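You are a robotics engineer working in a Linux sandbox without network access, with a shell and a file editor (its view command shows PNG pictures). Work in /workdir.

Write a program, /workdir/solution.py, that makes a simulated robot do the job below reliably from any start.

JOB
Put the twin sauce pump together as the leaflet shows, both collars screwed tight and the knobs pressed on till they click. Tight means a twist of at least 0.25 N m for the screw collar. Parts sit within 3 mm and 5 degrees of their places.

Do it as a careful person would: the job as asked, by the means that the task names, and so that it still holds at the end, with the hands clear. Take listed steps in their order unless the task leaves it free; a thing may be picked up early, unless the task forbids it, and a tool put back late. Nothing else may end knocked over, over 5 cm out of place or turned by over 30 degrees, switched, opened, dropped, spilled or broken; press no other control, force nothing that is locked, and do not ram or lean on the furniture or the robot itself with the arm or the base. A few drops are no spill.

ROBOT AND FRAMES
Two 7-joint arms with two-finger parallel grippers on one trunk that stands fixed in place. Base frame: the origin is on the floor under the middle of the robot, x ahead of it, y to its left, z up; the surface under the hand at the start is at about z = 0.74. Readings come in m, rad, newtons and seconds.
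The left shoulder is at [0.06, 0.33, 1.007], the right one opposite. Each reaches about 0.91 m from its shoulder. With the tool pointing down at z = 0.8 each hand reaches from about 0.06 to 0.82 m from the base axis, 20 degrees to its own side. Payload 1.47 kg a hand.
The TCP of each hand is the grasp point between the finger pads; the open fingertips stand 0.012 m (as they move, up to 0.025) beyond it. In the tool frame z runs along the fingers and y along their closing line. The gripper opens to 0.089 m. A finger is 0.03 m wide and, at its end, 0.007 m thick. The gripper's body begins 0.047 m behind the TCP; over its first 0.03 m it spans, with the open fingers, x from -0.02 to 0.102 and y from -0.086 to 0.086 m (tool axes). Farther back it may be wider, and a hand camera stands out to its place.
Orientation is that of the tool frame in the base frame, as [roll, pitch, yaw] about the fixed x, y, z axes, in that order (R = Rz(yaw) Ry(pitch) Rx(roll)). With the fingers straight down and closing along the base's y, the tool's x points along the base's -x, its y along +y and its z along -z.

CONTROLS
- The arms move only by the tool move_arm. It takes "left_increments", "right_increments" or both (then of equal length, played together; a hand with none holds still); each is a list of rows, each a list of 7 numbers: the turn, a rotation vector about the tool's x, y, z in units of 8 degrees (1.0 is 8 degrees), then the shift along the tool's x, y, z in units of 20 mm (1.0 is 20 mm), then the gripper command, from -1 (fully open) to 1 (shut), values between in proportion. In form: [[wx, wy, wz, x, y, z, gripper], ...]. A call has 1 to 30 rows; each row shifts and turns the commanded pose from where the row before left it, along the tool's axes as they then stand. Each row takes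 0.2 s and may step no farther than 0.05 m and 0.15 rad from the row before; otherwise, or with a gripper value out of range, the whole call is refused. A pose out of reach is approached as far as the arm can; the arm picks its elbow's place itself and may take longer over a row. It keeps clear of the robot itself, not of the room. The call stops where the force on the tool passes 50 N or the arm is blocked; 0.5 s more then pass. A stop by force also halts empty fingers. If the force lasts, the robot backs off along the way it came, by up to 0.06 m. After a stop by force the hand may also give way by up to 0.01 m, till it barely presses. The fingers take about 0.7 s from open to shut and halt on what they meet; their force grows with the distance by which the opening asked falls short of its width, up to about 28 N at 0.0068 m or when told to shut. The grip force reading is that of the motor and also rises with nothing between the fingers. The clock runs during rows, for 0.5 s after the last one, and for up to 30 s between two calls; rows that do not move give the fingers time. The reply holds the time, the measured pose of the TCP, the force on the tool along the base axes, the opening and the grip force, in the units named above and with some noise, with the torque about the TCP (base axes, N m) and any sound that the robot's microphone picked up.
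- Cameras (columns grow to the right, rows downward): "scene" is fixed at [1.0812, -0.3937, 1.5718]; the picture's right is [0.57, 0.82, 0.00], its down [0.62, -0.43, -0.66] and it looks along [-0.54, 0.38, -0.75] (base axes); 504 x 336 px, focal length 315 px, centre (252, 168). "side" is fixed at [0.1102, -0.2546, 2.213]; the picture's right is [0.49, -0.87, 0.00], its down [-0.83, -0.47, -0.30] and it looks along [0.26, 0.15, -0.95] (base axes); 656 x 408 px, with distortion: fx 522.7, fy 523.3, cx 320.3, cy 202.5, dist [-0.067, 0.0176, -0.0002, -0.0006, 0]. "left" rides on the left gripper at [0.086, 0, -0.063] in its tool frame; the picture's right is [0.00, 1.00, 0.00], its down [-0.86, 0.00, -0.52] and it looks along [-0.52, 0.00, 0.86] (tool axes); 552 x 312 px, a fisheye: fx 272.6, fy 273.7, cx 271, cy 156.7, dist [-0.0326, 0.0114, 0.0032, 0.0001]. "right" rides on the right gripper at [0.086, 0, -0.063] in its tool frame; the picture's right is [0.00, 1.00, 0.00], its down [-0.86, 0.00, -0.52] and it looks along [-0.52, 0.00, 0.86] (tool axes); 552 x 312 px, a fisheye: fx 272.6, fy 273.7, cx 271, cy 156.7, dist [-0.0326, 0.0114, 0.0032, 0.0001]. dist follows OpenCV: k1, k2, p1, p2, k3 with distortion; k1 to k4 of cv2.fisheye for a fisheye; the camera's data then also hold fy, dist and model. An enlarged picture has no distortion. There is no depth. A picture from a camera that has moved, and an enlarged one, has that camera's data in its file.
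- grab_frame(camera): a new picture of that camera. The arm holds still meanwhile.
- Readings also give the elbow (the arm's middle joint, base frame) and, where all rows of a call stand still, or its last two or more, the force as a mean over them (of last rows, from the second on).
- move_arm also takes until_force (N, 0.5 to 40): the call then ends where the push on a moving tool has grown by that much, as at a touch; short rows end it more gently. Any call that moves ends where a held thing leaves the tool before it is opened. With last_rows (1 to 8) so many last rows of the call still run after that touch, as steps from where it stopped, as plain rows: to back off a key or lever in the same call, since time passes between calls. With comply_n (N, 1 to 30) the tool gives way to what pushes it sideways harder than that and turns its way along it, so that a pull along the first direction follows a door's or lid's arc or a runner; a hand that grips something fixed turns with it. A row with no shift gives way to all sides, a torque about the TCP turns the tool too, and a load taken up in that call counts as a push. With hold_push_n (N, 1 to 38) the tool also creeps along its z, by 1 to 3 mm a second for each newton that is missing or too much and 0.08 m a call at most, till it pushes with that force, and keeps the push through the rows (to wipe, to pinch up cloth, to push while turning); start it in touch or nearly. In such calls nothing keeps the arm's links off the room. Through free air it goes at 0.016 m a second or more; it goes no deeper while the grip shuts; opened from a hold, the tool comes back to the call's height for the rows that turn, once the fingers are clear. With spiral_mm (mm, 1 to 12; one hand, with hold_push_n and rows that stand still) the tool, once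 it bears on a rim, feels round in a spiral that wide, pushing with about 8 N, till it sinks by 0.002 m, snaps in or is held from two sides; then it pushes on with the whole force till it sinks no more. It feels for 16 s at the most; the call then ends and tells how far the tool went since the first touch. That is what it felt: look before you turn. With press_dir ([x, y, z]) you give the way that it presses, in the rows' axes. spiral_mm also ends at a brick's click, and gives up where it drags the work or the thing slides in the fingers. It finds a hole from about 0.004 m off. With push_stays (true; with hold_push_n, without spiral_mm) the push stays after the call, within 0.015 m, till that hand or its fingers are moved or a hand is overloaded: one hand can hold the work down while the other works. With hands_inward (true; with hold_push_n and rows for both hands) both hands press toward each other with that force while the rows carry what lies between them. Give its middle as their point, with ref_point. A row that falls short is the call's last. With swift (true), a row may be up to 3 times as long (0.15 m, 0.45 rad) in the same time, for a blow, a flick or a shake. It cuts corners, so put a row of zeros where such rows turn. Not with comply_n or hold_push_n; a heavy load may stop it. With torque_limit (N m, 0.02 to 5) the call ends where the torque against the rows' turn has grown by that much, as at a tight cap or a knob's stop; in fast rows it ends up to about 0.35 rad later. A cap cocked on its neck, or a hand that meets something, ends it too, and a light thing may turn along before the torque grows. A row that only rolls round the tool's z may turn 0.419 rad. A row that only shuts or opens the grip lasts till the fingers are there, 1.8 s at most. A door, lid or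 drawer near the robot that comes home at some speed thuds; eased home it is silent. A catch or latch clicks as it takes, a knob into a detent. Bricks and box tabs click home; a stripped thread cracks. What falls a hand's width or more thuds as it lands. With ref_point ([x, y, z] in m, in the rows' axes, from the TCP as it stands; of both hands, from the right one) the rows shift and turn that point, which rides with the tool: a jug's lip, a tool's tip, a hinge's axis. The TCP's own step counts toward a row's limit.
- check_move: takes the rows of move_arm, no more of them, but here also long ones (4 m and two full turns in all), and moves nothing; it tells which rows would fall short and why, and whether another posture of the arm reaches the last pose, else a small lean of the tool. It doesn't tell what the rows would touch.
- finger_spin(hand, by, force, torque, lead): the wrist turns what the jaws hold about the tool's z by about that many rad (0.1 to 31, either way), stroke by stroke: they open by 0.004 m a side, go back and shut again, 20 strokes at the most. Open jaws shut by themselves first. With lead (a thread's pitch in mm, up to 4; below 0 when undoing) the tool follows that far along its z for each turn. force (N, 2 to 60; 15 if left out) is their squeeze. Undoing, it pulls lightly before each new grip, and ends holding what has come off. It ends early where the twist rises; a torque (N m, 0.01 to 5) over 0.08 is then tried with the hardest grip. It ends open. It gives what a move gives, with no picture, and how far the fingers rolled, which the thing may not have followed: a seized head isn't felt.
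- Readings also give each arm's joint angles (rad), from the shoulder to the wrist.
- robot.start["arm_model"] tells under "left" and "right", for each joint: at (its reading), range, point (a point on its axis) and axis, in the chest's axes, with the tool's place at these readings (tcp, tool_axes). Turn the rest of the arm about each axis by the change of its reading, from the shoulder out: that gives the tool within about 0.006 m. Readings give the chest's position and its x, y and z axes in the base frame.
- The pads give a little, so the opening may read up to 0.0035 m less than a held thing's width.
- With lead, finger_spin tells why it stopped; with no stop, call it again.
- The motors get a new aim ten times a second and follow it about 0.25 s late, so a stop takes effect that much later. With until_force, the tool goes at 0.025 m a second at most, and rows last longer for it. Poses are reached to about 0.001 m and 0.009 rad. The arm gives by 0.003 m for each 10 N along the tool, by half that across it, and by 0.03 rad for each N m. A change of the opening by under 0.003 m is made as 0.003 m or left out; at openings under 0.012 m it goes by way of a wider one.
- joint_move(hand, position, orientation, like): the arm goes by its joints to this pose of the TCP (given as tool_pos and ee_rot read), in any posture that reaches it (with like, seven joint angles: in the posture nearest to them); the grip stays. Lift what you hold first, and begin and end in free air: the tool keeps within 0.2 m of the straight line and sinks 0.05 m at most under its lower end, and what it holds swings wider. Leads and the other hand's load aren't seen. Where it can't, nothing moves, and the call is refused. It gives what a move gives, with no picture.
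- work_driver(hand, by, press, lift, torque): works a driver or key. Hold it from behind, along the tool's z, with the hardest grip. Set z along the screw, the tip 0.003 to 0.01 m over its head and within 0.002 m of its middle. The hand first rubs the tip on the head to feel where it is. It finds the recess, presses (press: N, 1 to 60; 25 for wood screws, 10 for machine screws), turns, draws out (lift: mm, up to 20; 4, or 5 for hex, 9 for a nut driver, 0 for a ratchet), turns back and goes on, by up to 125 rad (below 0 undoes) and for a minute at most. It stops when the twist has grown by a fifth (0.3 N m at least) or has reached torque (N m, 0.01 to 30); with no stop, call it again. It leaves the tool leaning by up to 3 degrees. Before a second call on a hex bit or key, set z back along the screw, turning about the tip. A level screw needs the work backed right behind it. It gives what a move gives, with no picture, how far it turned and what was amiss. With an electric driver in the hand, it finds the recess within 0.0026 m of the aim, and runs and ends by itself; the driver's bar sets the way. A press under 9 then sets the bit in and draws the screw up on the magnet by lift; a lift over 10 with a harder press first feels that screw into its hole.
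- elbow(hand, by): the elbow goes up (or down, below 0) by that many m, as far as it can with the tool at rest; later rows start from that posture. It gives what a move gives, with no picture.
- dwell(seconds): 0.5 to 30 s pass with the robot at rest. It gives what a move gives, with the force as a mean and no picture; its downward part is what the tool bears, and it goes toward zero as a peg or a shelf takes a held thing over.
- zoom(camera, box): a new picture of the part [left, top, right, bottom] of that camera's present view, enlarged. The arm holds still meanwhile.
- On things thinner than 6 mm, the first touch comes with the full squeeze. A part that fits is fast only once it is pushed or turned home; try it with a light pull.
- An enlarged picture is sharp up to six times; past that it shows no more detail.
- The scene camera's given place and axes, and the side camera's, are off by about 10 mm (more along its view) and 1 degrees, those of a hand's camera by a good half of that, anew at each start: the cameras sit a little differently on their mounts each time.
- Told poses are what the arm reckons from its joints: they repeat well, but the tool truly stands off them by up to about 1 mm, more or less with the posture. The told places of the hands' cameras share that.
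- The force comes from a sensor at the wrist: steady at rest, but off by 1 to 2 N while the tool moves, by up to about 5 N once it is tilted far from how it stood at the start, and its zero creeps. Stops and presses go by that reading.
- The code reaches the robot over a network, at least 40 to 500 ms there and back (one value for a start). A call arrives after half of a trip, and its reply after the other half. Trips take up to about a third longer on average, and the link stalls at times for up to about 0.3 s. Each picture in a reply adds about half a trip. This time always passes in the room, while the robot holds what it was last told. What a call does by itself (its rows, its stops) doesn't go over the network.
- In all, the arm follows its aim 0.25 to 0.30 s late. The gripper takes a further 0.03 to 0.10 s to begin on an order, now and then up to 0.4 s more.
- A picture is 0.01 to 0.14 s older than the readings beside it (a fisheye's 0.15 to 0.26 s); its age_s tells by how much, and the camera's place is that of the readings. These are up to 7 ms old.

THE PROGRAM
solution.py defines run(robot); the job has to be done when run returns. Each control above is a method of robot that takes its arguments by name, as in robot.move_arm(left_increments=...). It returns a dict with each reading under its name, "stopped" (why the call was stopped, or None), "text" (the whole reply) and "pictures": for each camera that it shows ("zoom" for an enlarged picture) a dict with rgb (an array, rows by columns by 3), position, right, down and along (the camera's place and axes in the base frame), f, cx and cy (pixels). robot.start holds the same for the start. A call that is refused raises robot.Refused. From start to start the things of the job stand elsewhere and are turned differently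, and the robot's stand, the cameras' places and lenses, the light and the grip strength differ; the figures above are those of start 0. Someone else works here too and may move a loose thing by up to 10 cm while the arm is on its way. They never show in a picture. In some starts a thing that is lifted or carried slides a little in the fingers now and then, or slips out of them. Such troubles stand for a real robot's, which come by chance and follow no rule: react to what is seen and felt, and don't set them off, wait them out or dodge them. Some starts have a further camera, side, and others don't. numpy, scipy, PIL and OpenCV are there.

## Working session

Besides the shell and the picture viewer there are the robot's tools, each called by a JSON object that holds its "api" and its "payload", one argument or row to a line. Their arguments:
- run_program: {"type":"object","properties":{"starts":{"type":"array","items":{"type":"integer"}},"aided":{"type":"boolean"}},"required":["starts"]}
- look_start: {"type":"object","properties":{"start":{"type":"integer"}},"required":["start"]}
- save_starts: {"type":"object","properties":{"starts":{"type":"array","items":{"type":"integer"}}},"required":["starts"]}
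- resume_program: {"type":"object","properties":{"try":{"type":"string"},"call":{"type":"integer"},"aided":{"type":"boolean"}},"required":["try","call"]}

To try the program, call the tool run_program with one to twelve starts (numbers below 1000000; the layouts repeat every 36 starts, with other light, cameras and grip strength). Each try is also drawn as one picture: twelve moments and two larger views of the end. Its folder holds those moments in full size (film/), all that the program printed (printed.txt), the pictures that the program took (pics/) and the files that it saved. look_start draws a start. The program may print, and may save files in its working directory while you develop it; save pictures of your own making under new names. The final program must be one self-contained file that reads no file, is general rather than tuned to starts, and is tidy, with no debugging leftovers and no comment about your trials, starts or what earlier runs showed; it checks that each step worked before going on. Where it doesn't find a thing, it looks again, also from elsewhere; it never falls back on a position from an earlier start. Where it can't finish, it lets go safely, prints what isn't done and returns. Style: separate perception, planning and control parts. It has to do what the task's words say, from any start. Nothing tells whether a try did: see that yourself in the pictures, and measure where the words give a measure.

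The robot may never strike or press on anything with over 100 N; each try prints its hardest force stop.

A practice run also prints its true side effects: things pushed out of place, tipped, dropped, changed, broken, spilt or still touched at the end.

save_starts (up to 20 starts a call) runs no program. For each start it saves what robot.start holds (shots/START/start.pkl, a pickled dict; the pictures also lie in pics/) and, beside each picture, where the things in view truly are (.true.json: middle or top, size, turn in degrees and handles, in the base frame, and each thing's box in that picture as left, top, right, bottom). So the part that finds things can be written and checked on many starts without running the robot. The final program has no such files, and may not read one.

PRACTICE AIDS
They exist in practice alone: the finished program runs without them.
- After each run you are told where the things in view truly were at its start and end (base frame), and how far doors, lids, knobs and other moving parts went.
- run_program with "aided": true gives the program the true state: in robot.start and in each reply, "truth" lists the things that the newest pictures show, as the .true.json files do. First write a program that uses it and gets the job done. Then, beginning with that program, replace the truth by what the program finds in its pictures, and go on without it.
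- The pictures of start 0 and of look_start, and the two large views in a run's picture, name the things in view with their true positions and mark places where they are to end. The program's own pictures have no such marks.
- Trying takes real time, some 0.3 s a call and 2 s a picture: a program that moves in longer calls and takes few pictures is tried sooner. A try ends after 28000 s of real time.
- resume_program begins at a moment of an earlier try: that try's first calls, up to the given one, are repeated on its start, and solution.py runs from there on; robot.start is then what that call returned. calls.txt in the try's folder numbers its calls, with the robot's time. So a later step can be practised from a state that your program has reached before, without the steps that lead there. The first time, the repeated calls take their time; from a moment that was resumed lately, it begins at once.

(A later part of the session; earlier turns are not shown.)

```bash
cd /workdir; wc -l src/*.py; cat src/a_geometry.py src/b_robot.py src/c_things.py
```

```text
   132 src/a_geometry.py
   105 src/b_robot.py
   332 src/c_things.py
   122 src/d_picture.py
   150 src/e_fit.py
   122 src/f_find.py
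   148 src/f_findany.py
   104 src/g_scene.py
   135 src/h_motion.py
   126 src/i_grasp.py
    97 src/k_control.py
    54 src/l_cell.py
   254 src/m_skills.py
    87 src/n_job.py
  1968 total
"""Puts the twin sauce pump together with two arms, guided by the hand cameras.

The parts of this file: geometry, models, perception, planning, control and the job.
Lengths are in m and angles in rad, except in the models' drawings, which are in mm.
"""
import functools
import itertools
from dataclasses import dataclass, replace

import cv2
import numpy as np
from scipy.sparse.csgraph import dijkstra
from scipy.spatial.transform import Rotation


class Trouble(Exception):
    """A step did not go as planned."""


# ======================================================================================
# Geometry
# ======================================================================================

MM = 0.001
DEG = np.pi / 180
AHEAD, LEFT, UP = np.eye(3)


def unit(vectors):
    return vectors / np.maximum(np.linalg.norm(vectors, axis=-1, keepdims=True), 1e-12)


def wrap(angle, period=2 * np.pi):
    return (angle + period / 2) % period - period / 2


def turn(axis, angle):
    """Rotation matrices about one unit axis, for an angle or an array of them."""
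    cross = np.cross(np.eye(3), axis)
    angle = np.asarray(angle, float)[..., None, None]
    return np.eye(3) + np.sin(angle) * cross + (1 - np.cos(angle)) * (cross @ cross)


def ring_round(axis, count):
    """Unit vectors at right angles to the axis."""
    first = unit(np.cross(axis, np.eye(3)[np.abs(axis).argmin()]))
    angles = np.linspace(0, 2 * np.pi, count, endpoint=False)[:, None]
    return np.cos(angles) * first + np.sin(angles) * np.cross(unit(axis), first)


def sphere_round(count):
    """Unit vectors spread evenly over all directions."""
    z, angles = np.linspace(-1, 1, 2 * count + 1)[1::2], 2.39996 * np.arange(count)
    return np.c_[np.sqrt(1 - z ** 2) * np.cos(angles), np.sqrt(1 - z ** 2) * np.sin(angles), z]


def frame(position=(0, 0, 0), rotation=np.eye(3)):
    """4 x 4 poses; positions and rotations broadcast against each other."""
    position = np.asarray(position, float)
    pose = np.zeros(np.broadcast_shapes(position.shape[:-1], rotation.shape[:-2]) + (4, 4))
    pose[..., :3, :3], pose[..., :3, 3], pose[..., 3, 3] = rotation, position, 1
    return pose


def upright(position=(0, 0, 0), yaw=0.0):
    return frame(position, turn(UP, yaw))


def raised(pose, height):
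    return frame(np.multiply.outer(height, UP)) @ pose


def transform(pose, points):
    return points @ np.swapaxes(pose[..., :3, :3], -1, -2) + pose[..., None, :3, 3]


def yaw_of(pose):
    return np.arctan2(pose[..., 1, 0], pose[..., 0, 0])


def tilt_of(pose):
    return np.arccos(np.clip(pose[..., 2, 2], -1, 1))


def rotation_vector(matrix):
    return Rotation.from_matrix(matrix).as_rotvec()


def rotation_matrix(vector):
    return Rotation.from_rotvec(vector).as_matrix()


def pointing_down(yaw, lean):
    """Tool orientation: at yaw 0 the camera is on the -x side; a positive lean lifts the camera."""
    return turn(UP, yaw) @ np.diag([-1.0, 1.0, -1.0]) @ turn(LEFT, lean)


def place_prisms(prisms, pose):
    """Prisms are rows of x, y, yaw, half length, half width, rounding and top; they reach down without end."""
    placed = np.array(prisms, float).reshape(-1, 7)
    placed[:, :2] = placed[:, :2] @ turn(UP, yaw_of(pose))[:2, :2].T + pose[:2, 3]
    placed[:, 2] += yaw_of(pose)
    placed[:, 6] += pose[2, 3]
    return placed


def prism_distance(prisms, points):
    """Signed distance from each point to the nearest of the prisms."""
    points = np.asarray(points, np.float32)
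    nearest = np.full(points.shape[:-1], np.inf, np.float32)
    for x, y, yaw, length, width, rounding, top in np.asarray(prisms, np.float32):
        dx, dy = points[..., 0] - x, points[..., 1] - y
        along = np.abs(dx * np.cos(yaw) + dy * np.sin(yaw)) - length
        across = np.abs(dy * np.cos(yaw) - dx * np.sin(yaw)) - width
        nearest = np.minimum(nearest, corner_distance(corner_distance(along, across) - rounding, points[..., 2] - top))
    return nearest


def polygon_distance(corners, points):
    """Signed distance from points in a plane to a polygon."""
    sides, offsets = np.roll(corners, -1, axis=0) - corners, points[..., None, :] - corners
    along = np.clip((offsets * sides).sum(-1) / (sides ** 2).sum(-1), 0, 1)
    distance = np.sqrt(((offsets - along[..., None] * sides) ** 2).sum(-1).min(-1))
    level = (offsets[..., 1] >= 0) != (offsets[..., 1] >= sides[:, 1])
    before = (offsets[..., 0] * sides[:, 1] < offsets[..., 1] * sides[:, 0]) == (sides[:, 1] > 0)
    return np.where((level & before).sum(-1) % 2, -distance, distance)


def corner_distance(a, b):
    return np.sqrt(np.maximum(a, 0) ** 2 + np.maximum(b, 0) ** 2) + np.minimum(np.maximum(a, b), 0)


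# ======================================================================================
# Models: the robot
# ======================================================================================

FULL_OPENING = 0.089
CAMERA_PITCH = 31 * DEG
CAMERA_POSE = frame((0.086, 0.0, -0.063), turn(LEFT, -CAMERA_PITCH) @ turn(UP, 90 * DEG))


def fingertip(opening):
    """How far the fingertips stand beyond the TCP; they swing forward as the jaws close."""
    return np.sqrt(0.055 ** 2 - (opening / 2 - 0.009) ** 2) - 0.030


def gripper_spheres(opening):
    """Rows of x, y, z and radius that cover the hand, in the tool frame."""
    half, tip = opening / 2 / MM, fingertip(opening) / MM
    finger = [(x, half + 3.5, tip - 3, 4) for x in (-11.5, -4, 4, 11.5)]
    finger += [(x, half + 7, tip - back, 7.5) for x in (-8, 0, 8) for back in (13, 24, 35)]
    finger += [(0, half + 14, tip - 49, 14), (0, half + 28, tip - 62, 12), (0, half + 40, tip - 72, 12),
               (0, half / 2 + 30, tip - 85, 18), (0, half / 2 + 14, tip - 68, 15)]
    fingers = [(x, side * y, z, radius) for x, y, z, radius in finger for side in (-1, 1)]
    body = [(0, y, -72, 25) for y in (-32, 0, 32)] + [(0, y, -110, 35) for y in (-22, 22)]
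    body += [(0, 0, -155, 45), (0, 0, -205, 45), (0, 0, -255, 48), (-45, 0, -100, 23), (-45, 0, -120, 20)]
    camera = [(90, 0, -70, 20), (88, 0, -92, 22), (58, 0, -115, 18)]
    return np.array(fingers + body + camera) * MM


def place_spheres(spheres, pose):
    return np.c_[transform(pose, spheres[:, :3]), spheres[:, 3]]


class Kinematics:
    """Forward and inverse kinematics of one arm, for whole arrays of postures at once."""

    def __init__(self, start, side):
        model, chest = start["arm_model"][side], np.array(start["chest position"])
        self.outward = 1 if side == "left" else -1
        self.reference = np.array(model["at"])
        self.limits = np.array(model["range"])
        self.points = np.array(model["point"]) + chest
        self.axes = unit(np.array(model["axis"]))
        self.tool = frame(np.array(model["tcp"]) + chest, Rotation.from_matrix(np.array(model["tool_axes"]).T).as_matrix())
        self.shoulder = self.points[0]
        self.span = np.linalg.norm(np.diff(self.points[[0, 3, 4]], axis=0), axis=1).sum()

    def forward(self, joints):
        """A point on each joint's axis, the axes and the tool's pose."""
        rotation = np.broadcast_to(np.eye(3), joints.shape[:-1] + (3, 3))
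        shift, points, axes = 0.0, [], []
        for point, axis, angle in zip(self.points, self.axes, np.moveaxis(joints - self.reference, -1, 0)):
            points.append(rotation @ point + shift)
            axes.append(rotation @ axis)
            rotation = rotation @ turn(axis, angle)
            shift = points[-1] - rotation @ point
        return np.stack(points, -2), np.stack(axes, -2), frame(shift, rotation) @ self.tool

    def inverse(self, poses, swivel):
        """Joint angles for the poses, with the elbow swung inward by swivel, and whether each was reached."""
        swivel = np.broadcast_to(swivel, len(poses))[:, None]
        offset = poses[:, :3, 3] - self.shoulder
        bearing = np.arctan2(offset[:, 1], offset[:, 0])
        joints = np.tile([0, 0.3, 0, 1.6, 0, 1.2, 0], (len(poses), 1))
        joints[:, 0] = -self.outward * bearing
        joints[:, 6] = wrap(self.outward * (yaw_of(poses) - bearing))
        for _ in range(16):
            points, axes, tool = self.forward(joints)
            reach = unit(points[:, 4] - self.shoulder)
            level = unit(np.cross(UP, reach))
            normal = level * np.cos(swivel) + self.outward * np.cross(reach, level) * np.sin(swivel)
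            error = np.c_[poses[:, :3, 3] - tool[:, :3, 3],
                          0.3 * rotation_vector(poses[:, :3, :3] @ tool[:, :3, :3].transpose(0, 2, 1)),
                          0.3 * ((self.shoulder - points[:, 3]) * normal).sum(1)]
            elbow = (np.cross(axes, points[:, 3:4] - points) * normal[:, None]).sum(2) * (np.arange(7) < 3)
            jacobian = np.dstack([np.cross(axes, tool[:, None, :3, 3] - points), 0.3 * axes, 0.3 * elbow])
            damped = jacobian @ jacobian.transpose(0, 2, 1) + 1e-4 * np.eye(7)
            step = np.linalg.solve(damped, jacobian @ error[..., None])[..., 0]
            joints = joints + step * np.minimum(1, 0.5 / (np.abs(step).max(1, keepdims=True) + 1e-12))
            joints[:, 6] = wrap(joints[:, 6])
        return joints, (np.linalg.norm(error[:, :6], axis=1) < 0.5 * MM) & (self.slack(joints) > 0.05)

    def slack(self, joints):
        """The least angle that is left to any joint's limit."""
        return np.minimum(joints - self.limits[:, 0], self.limits[:, 1] - joints).min(-1)

    def stretch(self, poses):
        """How much farther the wrist could get from the shoulder at these poses, at best."""
        axis = poses[..., :3, 2]
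        offset = poses[..., :3, 3] - 0.247 * axis - self.shoulder
        along = (offset * axis).sum(-1)
        return self.span - np.hypot(along, np.linalg.norm(np.cross(offset, axis), axis=-1) - 0.076)

    def link_spheres(self, joints):
        """Centres and radii of spheres that cover the upper arm, the forearm and the wrist."""
        points, axes, _ = self.forward(joints)
        shoulder, upper, elbow, wrist = (points[..., i, :] for i in (0, 2, 3, 4))
        forearm = axes[..., 4, :] * np.sign(((elbow - wrist) * axes[..., 4, :]).sum(-1, keepdims=True))
        elbow_side, wrist_side = self.outward * axes[..., 3, :], self.outward * axes[..., 5, :]
        spheres = [((shoulder + upper) / 2, 0.055), (upper - 0.2 * (upper - shoulder), 0.055), (elbow, 0.055),
                   (elbow + 0.06 * elbow_side, 0.05), (wrist + 0.31 * forearm + 0.04 * elbow_side, 0.05),
                   (wrist + 0.23 * forearm, 0.05), (wrist + 0.15 * forearm, 0.05),
                   (wrist + 0.07 * forearm + 0.04 * wrist_side, 0.05), (wrist, 0.05), (wrist + 0.06 * wrist_side, 0.045)]
        return np.stack([centre for centre, _ in spheres], -2), np.array([radius for _, radius in spheres])


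# ======================================================================================
# Models: the things on the table, drawn in mm with the origin at the middle of the foot
# ======================================================================================
# An edge sample is a row of: point (3), tangent (3), facing (3), swell (1).
# It shows only while its facing does not point toward the camera.
# A swell moves the point sideways onto the outline of a round body.

def line(start, end, facing=(0, 0, 0), swell=0.0, count=None):
    start, end = np.array([start, end]) * MM
    count = count or int(np.clip(np.linalg.norm(end - start) / (6 * MM), 1, 16))
    return np.c_[start + np.linspace(0.08, 0.92, count)[:, None] * (end - start),
                 np.tile([*unit(end - start), *facing, swell * MM], (count, 1))]


def rectangle(length, width, z, facing=0, x=0, y=0, rounding=0.0):
    """Half length and half width; facing is 1 to show the far side, -1 the near side, 0 both."""
    corners = np.array([(-1, -1, 0), (1, -1, 0), (1, 1, 0), (-1, 1, 0)]) * (length, width, 0) + (x, y, z)
    return np.vstack([line(start, end, facing * np.cross(unit(end - start), UP), facing * rounding)
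                      for start, end in zip(corners, np.roll(corners, -1, axis=0))])


def ring(radius, z, facing=0, x=0, count=32):
    outward = ring_round(UP, count)
    return np.c_[(radius * outward + (x, 0, z)) * MM, np.cross(UP, outward), facing * outward, np.zeros(count)]


def shaft(radius, start, end, count=None):
    return np.vstack([line(start, end, swell=side * radius, count=count) for side in (-1, 1)])


def hoop(radius, z, wire, facing=0):
    edges = np.vstack([ring(radius, z, facing)] * 2)
    edges[:, 9] = np.repeat([wire, -wire], len(edges) // 2) * MM
    return edges


def globe(radius, z):
    return np.array([[0, 0, z * MM, *tangent, 0, 0, 0, radius * MM] for tangent in ring_round(UP, 32)])


def box(length, width, top, x=0, y=0):
    return np.array([x, y, 0, length, width, 0, top]) * MM


def post(radius, top, x=0, y=0):
    return np.array([x, y, 0, 0, 0, radius, top]) * MM


def coil(radius, bottom, top, turns, wire):
    angles = np.linspace(0, 2 * np.pi * turns, 20 * turns)
    path = np.c_[radius * np.cos(angles), radius * np.sin(angles), np.linspace(bottom, top, len(angles))] * MM
    return np.vstack([np.c_[path, unit(np.gradient(path, axis=0)), np.tile((0, 0, 0, side * wire * MM), (len(path), 1))] for side in (-1, 1)])


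INSIDE = -100  # The offset of a profile's corners that lie on no surface.


class Body:
    """A solid: an anticlockwise profile of offsets and heights, swept round a rectangle of half length and half width."""

    def __init__(self, *profile, length=0, width=0, pose=np.eye(4)):
        self.profile, self.core, self.pose = np.array(profile) * MM, np.array([length, width]) * MM, pose
        sides = np.diff(self.profile, axis=0, prepend=self.profile[-1:], append=self.profile[:1])
        sharp = (unit(sides[1:]) * unit(sides[:-1])).sum(1) < 0.5
        contours = [(rectangle(length + offset, width + offset, z) if length else ring(offset, z, count=int(np.clip(1.3 * offset, 12, 32))), crease)
                    for (offset, z), crease in zip(profile, sharp) if offset != INSIDE]
        contours += [(shaft(offset, (x, y, bottom), (x, y, top)), False) for (offset, bottom), (next_offset, top) in zip(profile, profile[1:])
                     for x, y in set(itertools.product((-length, length), (-width, width))) if offset == next_offset and top > bottom + 5]
        edges = np.vstack([rows for rows, _ in contours])
        self.edges = np.c_[transform(pose, edges[:, :3]), edges[:, 3:6] @ pose[:3, :3].T, edges[:, 6:]]
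        self.creases = np.concatenate([np.full(len(rows), crease) for rows, crease in contours])
        self.rim = self.edges[self.edges[:, 9] == 0, :3]

    def distance(self, points):
        local = transform(np.linalg.inv(self.pose), points)
        offset = corner_distance(*np.moveaxis(np.abs(local[..., :2]) - self.core, -1, 0))
        return polygon_distance(self.profile.astype(np.float32), np.stack([offset, local[..., 2]], -1).astype(np.float32))


def solid(offset, bottom, top, **placing):
    return Body((INSIDE, bottom), (offset, bottom), (offset, top), (INSIDE, top), **placing)


def tube(inner, outer, bottom, top, **placing):
    return Body((inner, bottom), (outer, bottom), (outer, top), (inner, top), **placing)


def basin(length, width, top):
    return Body((INSIDE, 0), (3.3, 0), (5, 1.7), (5, top), (2.15, top), (2.15, 4), (1.15, 3), (INSIDE, 3), length=length - 5, width=width - 5)


def body_distance(bodies, points):
    return np.min([body.distance(points) for body in bodies], 0)


class Shape:
    """Edge samples. Those of bodies show where nothing hides them, and where they are a crease or an outline."""
    BEHIND, BEFORE = np.array([1.2, 2.5, 4]) * MM, -np.r_[1.2, 2.5, 4:110:2] * MM

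    def __init__(self, edges=None, bodies=()):
        self.edges, self.bodies = np.vstack([body.edges for body in bodies]) if bodies else edges, bodies
        self.usual_count = len(self.seen_from(np.array([0.1, 0.2, 0.3]))[0])

    def seen_from(self, eye):
        """The points and tangents that show."""
        rays = unit(self.edges[:, :3] - eye)
        points = self.edges[:, :3] + self.edges[:, 9:] * unit(np.cross(self.edges[:, 3:6], rays))
        shown = (rays * self.edges[:, 6:9]).sum(1) >= 0

        def clear(chosen, steps):
            return body_distance(self.bodies, points[chosen] + steps[:, None, None] * rays[chosen]).min(0) > -0.35 * MM

        if self.bodies:
            shown = np.concatenate([body.creases for body in self.bodies]) | clear(shown, self.BEHIND)
            shown &= body_distance(self.bodies, points) < 0.3 * MM
            for steps in np.split(self.BEFORE, [2]):
                shown[shown] = clear(shown, steps)
        return points[shown], self.edges[shown, 3:6]


@dataclass(frozen=True, eq=False)
class Kind:
    """What a kind of thing looks like and the room it takes. Its edges and prisms hold while it stands upright."""
    name: str
    edges: np.ndarray
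    prisms: list
    skin: np.ndarray  # Samples that show its colour from any side.
    colour: tuple  # Against the table's: log red to green, log blue to green, least and most log brightness.
    symmetry: int = 0  # Turns about the vertical that leave it the same; 0 if it is round.
    bodies: tuple = ()  # For the parts that may fall.
    wire: np.ndarray = None  # The edges of a part that is seen through.

    def standing(self):
        return Shape(self.edges)

    def all_round(self):
        return Shape(bodies=self.bodies) if self.wire is None else Shape(self.wire)

    def hull(self):
        return np.vstack([self.edges[:, :3], underside(self)[:, :3]])

    def middle(self):
        return (self.bodies[0].rim.min(0) + self.bodies[0].rim.max(0)) / 2

    def flesh(self):
        """Points spread through its bodies."""
        points = np.random.default_rng(0).uniform(self.hull.min(0), self.hull.max(0), (6000, 3))
        return points[body_distance(self.bodies, points) < -0.5 * MM][:120]


TABLE_HEIGHT = 0.74
GREY, BLACK = (0.18, 0.16, -0.5, 0.7), (0.18, 0.18, -1.2, -0.4)
STAND = Kind(
    "stand", symmetry=1, colour=BLACK, skin=rectangle(108, 49, 44, y=42.7),
    edges=np.vstack([rectangle(115, 55, 44, y=42.7), rectangle(115, 55, 12, -1, y=42.7),
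                     *(rectangle(43.4, 43.4, z, facing, x, 42.7) for x in (-60, 60) for z, facing in ((44, 0), (12, 1))),
                     *(rectangle(108.2, 35.1, z, facing, y=-63.7) for z, facing in ((17, 1), (12, -1))),
                     *(rectangle(101.2, 28.5, z, facing, y=-63.7) for z, facing in ((17, -1), (12, 1)))]),
    prisms=[box(125, 102.5, 12), box(115, 55, 44, y=42.7), box(108, 35, 17, y=-63.7)])
LEAFLET = Kind(
    "leaflet", symmetry=1, colour=(0.2, 0.1, -0.2, 0.9), skin=line((3, -200, 10), (3, 200, 10)),
    edges=np.vstack([line((0, -210, 5), (0, 210, 5), count=40),
                     *(line((0, y, 5), end) for y in (-210, 210) for end in ((120, y, 4), (100, y, 178)))]),
    prisms=[box(95 - 7.5 * i, 211, 31 + 26 * i, x=95 + 7.5 * i) for i in range(10)])
RACK = Kind(
    "rack", symmetry=1, colour=GREY, skin=rectangle(70, 17, 22, x=102),
    edges=np.vstack([rectangle(79.7, 21.6, 22.4, 1, x=102.2), ring(12, 22.4, -1, 50, 16), ring(12, 22.4, -1, 100, 16),
                     ring(7.7, 22.4, -1, 157.2, 12), line((-17.9, -21.6, 5), (-17.9, 21.6, 5))]),
    prisms=[box(100, 21.6, 5.2, x=82), box(79.7, 21.6, 22.5, x=102.2), post(7.5, 21)])
TRAY = Kind(
    "drip tray", symmetry=2, colour=GREY, skin=np.vstack([rectangle(80, 12, 10), line((-90, 0, 10), (90, 0, 10))]),
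    edges=np.vstack([rectangle(100, 27, 17.8, 1), rectangle(97.3, 24.3, 18, -1), rectangle(98, 25, 2, -1, rounding=2)]),
    prisms=[box(100, 27, 18)],
    bodies=(basin(100, 27, 18), *(solid(0, 0.5, 16, length=1.2, width=24.5, pose=frame((x * MM, 0, 0))) for x in range(-75, 76, 25))))
RED_TUB = Kind(
    "red tub", symmetry=4, colour=(1.27, -0.21, -1.9, -0.5), skin=rectangle(40, 40, 75),
    edges=np.vstack([rectangle(41.9, 41.9, 94.6), rectangle(39.05, 39.05, 94.6), rectangle(39, 39, 3, -1, rounding=3)]),
    prisms=[*(box(1.5, 42, 95, x=x) for x in (-40.5, 40.5)), *(box(42, 1.5, 95, y=y) for y in (-40.5, 40.5))],
    bodies=(basin(42, 42, 94.7),))
BROWN_TUB = replace(RED_TUB, name="brown tub", colour=(0.5, -0.13, -2.0, -0.5))
LID = Kind(
    "lid", symmetry=1, colour=GREY, skin=np.vstack([rectangle(35, 35, 6), line((0, -50, 17), (0, -105, 17), count=16)]),
    edges=np.vstack([rectangle(43.9, 43.9, 8), rectangle(44, 44, 5, -1), ring(20, 33), ring(16.1, 32.6),
                     shaft(4, (0, -45, 16.5), (0, -100, 16.5))]),
    prisms=[box(44, 44, 8), post(21, 33), box(4.2, 47, 21.5, y=-66)],
    bodies=(solid(0, 5, 8, length=44, width=44), tube(0, 3, 0, 5, length=35.5, width=35.5),
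            Body((16.2, 5), (20.2, 8), (20.2, 32.8), (16.2, 32.8)), solid(4, 20, 110, pose=frame((0, 0, 16.5 * MM), turn(AHEAD, 90 * DEG)))))
BARREL = Kind(
    "barrel", colour=(-0.18, 0.51, -0.8, 0.4), skin=ring(15.5, 106),
    edges=np.vstack([ring(19, 108), ring(11.5, 106.6), ring(19, 105, -1), shaft(14.8, (0, 0, 38), (0, 0, 80)),
                     ring(15, 34.7, -1), ring(6.5, 0, -1, count=16)]),
    prisms=[post(19.1, 108)],
    bodies=(Body((4, 0), (6.5, 0), (6.5, 24.5), (14.9, 34.7), (14.9, 105), (19, 105), (19, 108), (11.8, 108), (11.8, 40), (4, 35)),))
BALL = Kind(
    "ball", colour=(0.15, 0.16, -1.2, -0.1), skin=ring(4.5, 8), edges=globe(7.95, 7.9), wire=globe(7.95, 7.9),
    prisms=[post(8, 16)], bodies=(Body((INSIDE, 0), (3.3, 0), (8, 4.7), (8, 11.3), (3.3, 16), (INSIDE, 16)),))
SPRING = Kind(
    "spring", colour=(0.14, 0.14, -0.8, 0.5), skin=np.vstack([ring(9.5, z, count=12) for z in (10, 20, 30)]),
    edges=np.vstack([hoop(9.7, 35.2, 0.8), hoop(9.7, 1, 0.8, -1), shaft(10.4, (0, 0, 0), (0, 0, 36))]),
    wire=np.vstack([hoop(9.7, 0.8, 0.8), coil(9.7, 0.8, 35.2, 5, 0.8), hoop(9.7, 35.2, 0.8)]),
    prisms=[post(10.5, 36)], bodies=(tube(8, 10.5, 0, 36),))
PLUNGER = Kind(
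    "plunger", colour=GREY, skin=np.vstack([ring(8.5, 12, count=12), ring(2, 74, count=8)]),
    edges=np.vstack([ring(11, 12), ring(10.9, 1, -1), ring(11, 5, -1), ring(11, 7.9, -1),
                     ring(6, 73.6, -1, count=24), ring(4.5, 75.1, count=24), shaft(6, (0, 0, 22), (0, 0, 72))]),
    prisms=[post(11, 12.5), post(6, 75.5)], bodies=(solid(6, 2, 75), solid(11, 0, 5), solid(11, 7.9, 12.2)))
COLLAR = Kind(
    "collar", colour=BLACK, skin=ring(16, 12),
    edges=np.vstack([ring(24.1, 16.6), ring(24.8, 0, -1), ring(7.15, 16.6, count=24)]),
    prisms=[post(25, 17)], bodies=(Body((22, 0), (24.7, 0), (24.7, 16.4), (7.15, 16.4), (7.15, 14), (22, 14)),))
KNOB = Kind(
    "knob", colour=(0.34, -0.8, -0.3, 0.7), skin=ring(9, 12),
    edges=np.vstack([ring(17, 14), ring(16.9, 0, -1), ring(13, 18)]),
    prisms=[post(17, 18.5)], bodies=(Body((6.3, 0), (17, 0), (17, 14), (13, 18), (INSIDE, 18), (INSIDE, 10), (6.3, 10)),))


@dataclass(eq=False)
class Thing:
    kind: Kind
    pose: np.ndarray
    assembled: bool = False

    @property
    def position(self):
        return self.pose[:3, 3]

    @property
    def stands(self):
        return tilt_of(self.pose) < 4 * DEG

    @property
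    def shape(self):
        return self.kind.standing if self.stands else self.kind.all_round

    @property
    def prisms(self):
        if self.stands:
            return place_prisms(self.kind.prisms, self.pose)
        rims = [transform(self.pose, body.rim).astype(np.float32) for body in self.kind.bodies]
        covers = [(*cv2.minAreaRect(rim[:, :2].copy()), rim[:, 2].max()) for rim in rims]
        return np.array([(*centre, angle * DEG, size[0] / 2, size[1] / 2, 0, top) for centre, size, angle, top in covers])

    @property
    def hull(self):
        return transform(self.pose, self.kind.hull)


@functools.cache
def underside(kind):
    """Small spheres over the kind's foot. Only its underside can meet what stands on the table."""
    spheres = []
    for x, y, _, length, width, rounding, _ in kind.prisms:
        xs, ys = (np.linspace(-half, half, int(np.ceil(half / (12 * MM))) + 1) for half in (length, width))
        rim = rounding * ring_round(UP, 8)[:, :2] if rounding else np.zeros((1, 2))
        spheres += [(x + a + c, y + b + d, 0, 0) for a, b, (c, d) in itertools.product(xs, ys, rim)]
    return np.array(spheres)


def prisms_of(things):
    return np.vstack([np.zeros((0, 7)), *(thing.prisms for thing in things)])


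# ======================================================================================
# Models: how the parts are held and where they go
# ======================================================================================

@dataclass(frozen=True)
class Handling:
    width: float  # Between the pads.
    lowest: float  # The fingertips stay this far over the part's foot.
    release: float  # The hand takes it down to this height over its seat.
    entry: float  # From this height over its seat on, it is within what it goes into.
    narrows: tuple = ()  # At these heights it may catch.
    sites: tuple = ((0.0, 0.0, 0.0),)  # The x, y and heading of the grip on the part.


def handling_in_mm(width, lowest, release, entry, *narrows, **rest):
    return Handling(width * MM, lowest * MM, release * MM, entry * MM, tuple(height * MM for height in narrows), **rest)


TUB_WALLS = tuple((x * MM, y * MM, 0.0) for x in (0, -12, 12) for y in (-40.5, 40.5))
LID_HEADINGS = tuple((0.0, 0.0, (side + off) * DEG) for side in (-90, 90) for off in range(-30, 31, 10))
HANDLING = {
    TRAY: handling_in_mm(54, 7.5, 0, 5, 5, 0),
    RED_TUB: handling_in_mm(3, 68, 0, 32, 32, 0, sites=TUB_WALLS),
    BROWN_TUB: handling_in_mm(3, 68, 0, 32, 32, 0, sites=TUB_WALLS),
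    LID: handling_in_mm(42, 11, 0, 5, 5, 0, sites=LID_HEADINGS),
    BARREL: handling_in_mm(37, 96, 11.5, 105, 76),
    BALL: handling_in_mm(16, 1, 74.5, 73),
    SPRING: handling_in_mm(21, 19, 39.5, 56, 56),
    PLUNGER: handling_in_mm(11.5, 48, 1, 21, 20),
    COLLAR: handling_in_mm(50, 3, 6.8, 69, 55.5, 12, 6.8),
    KNOB: handling_in_mm(33.6, 2.5, 1.5, 9.5, 9.5, 1.5),
}


@dataclass(eq=False)
class Seat:
    """The place of one part, told from the part that it is lined up with."""
    kind: Kind
    base: "Seat"
    offset: tuple
    guide: "Seat" = None  # A part that it slides down along.
    thing: Thing = None

    @property
    def bases(self):
        return [seat.thing for seat in (self.base, self.guide) if seat]

    @property
    def pose(self):
        return self.base.thing.pose @ frame(np.multiply(self.offset, MM))


def leaflet_steps(stand):
    """The leaflet's steps in their order, each a list of seats."""
    base = Seat(STAND, None, (0, 0, 0), thing=stand)
    tubs = [Seat(RED_TUB, base, (-60, 42.7, 12)), Seat(BROWN_TUB, base, (60, 42.7, 12))]
    lids = [Seat(LID, tub, (0, 0, 89.6)) for tub in tubs]
    barrels = [Seat(BARREL, lid, (0, 0, -72.4)) for lid in lids]
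    balls, springs, plungers = ([Seat(kind, barrel, (0, 0, z)) for barrel in barrels]
                                for kind, z in ((BALL, 35), (SPRING, 52), (PLUNGER, 87.5)))
    collars = [Seat(COLLAR, lid, (0, 0, 21.1), guide=plunger) for lid, plunger in zip(lids, plungers)]
    knobs = [Seat(KNOB, plunger, (0, 0, 66)) for plunger in plungers]
    return [[Seat(TRAY, base, (0, -63.7, 12))], tubs, lids, barrels, balls, springs, plungers, collars, knobs]
```

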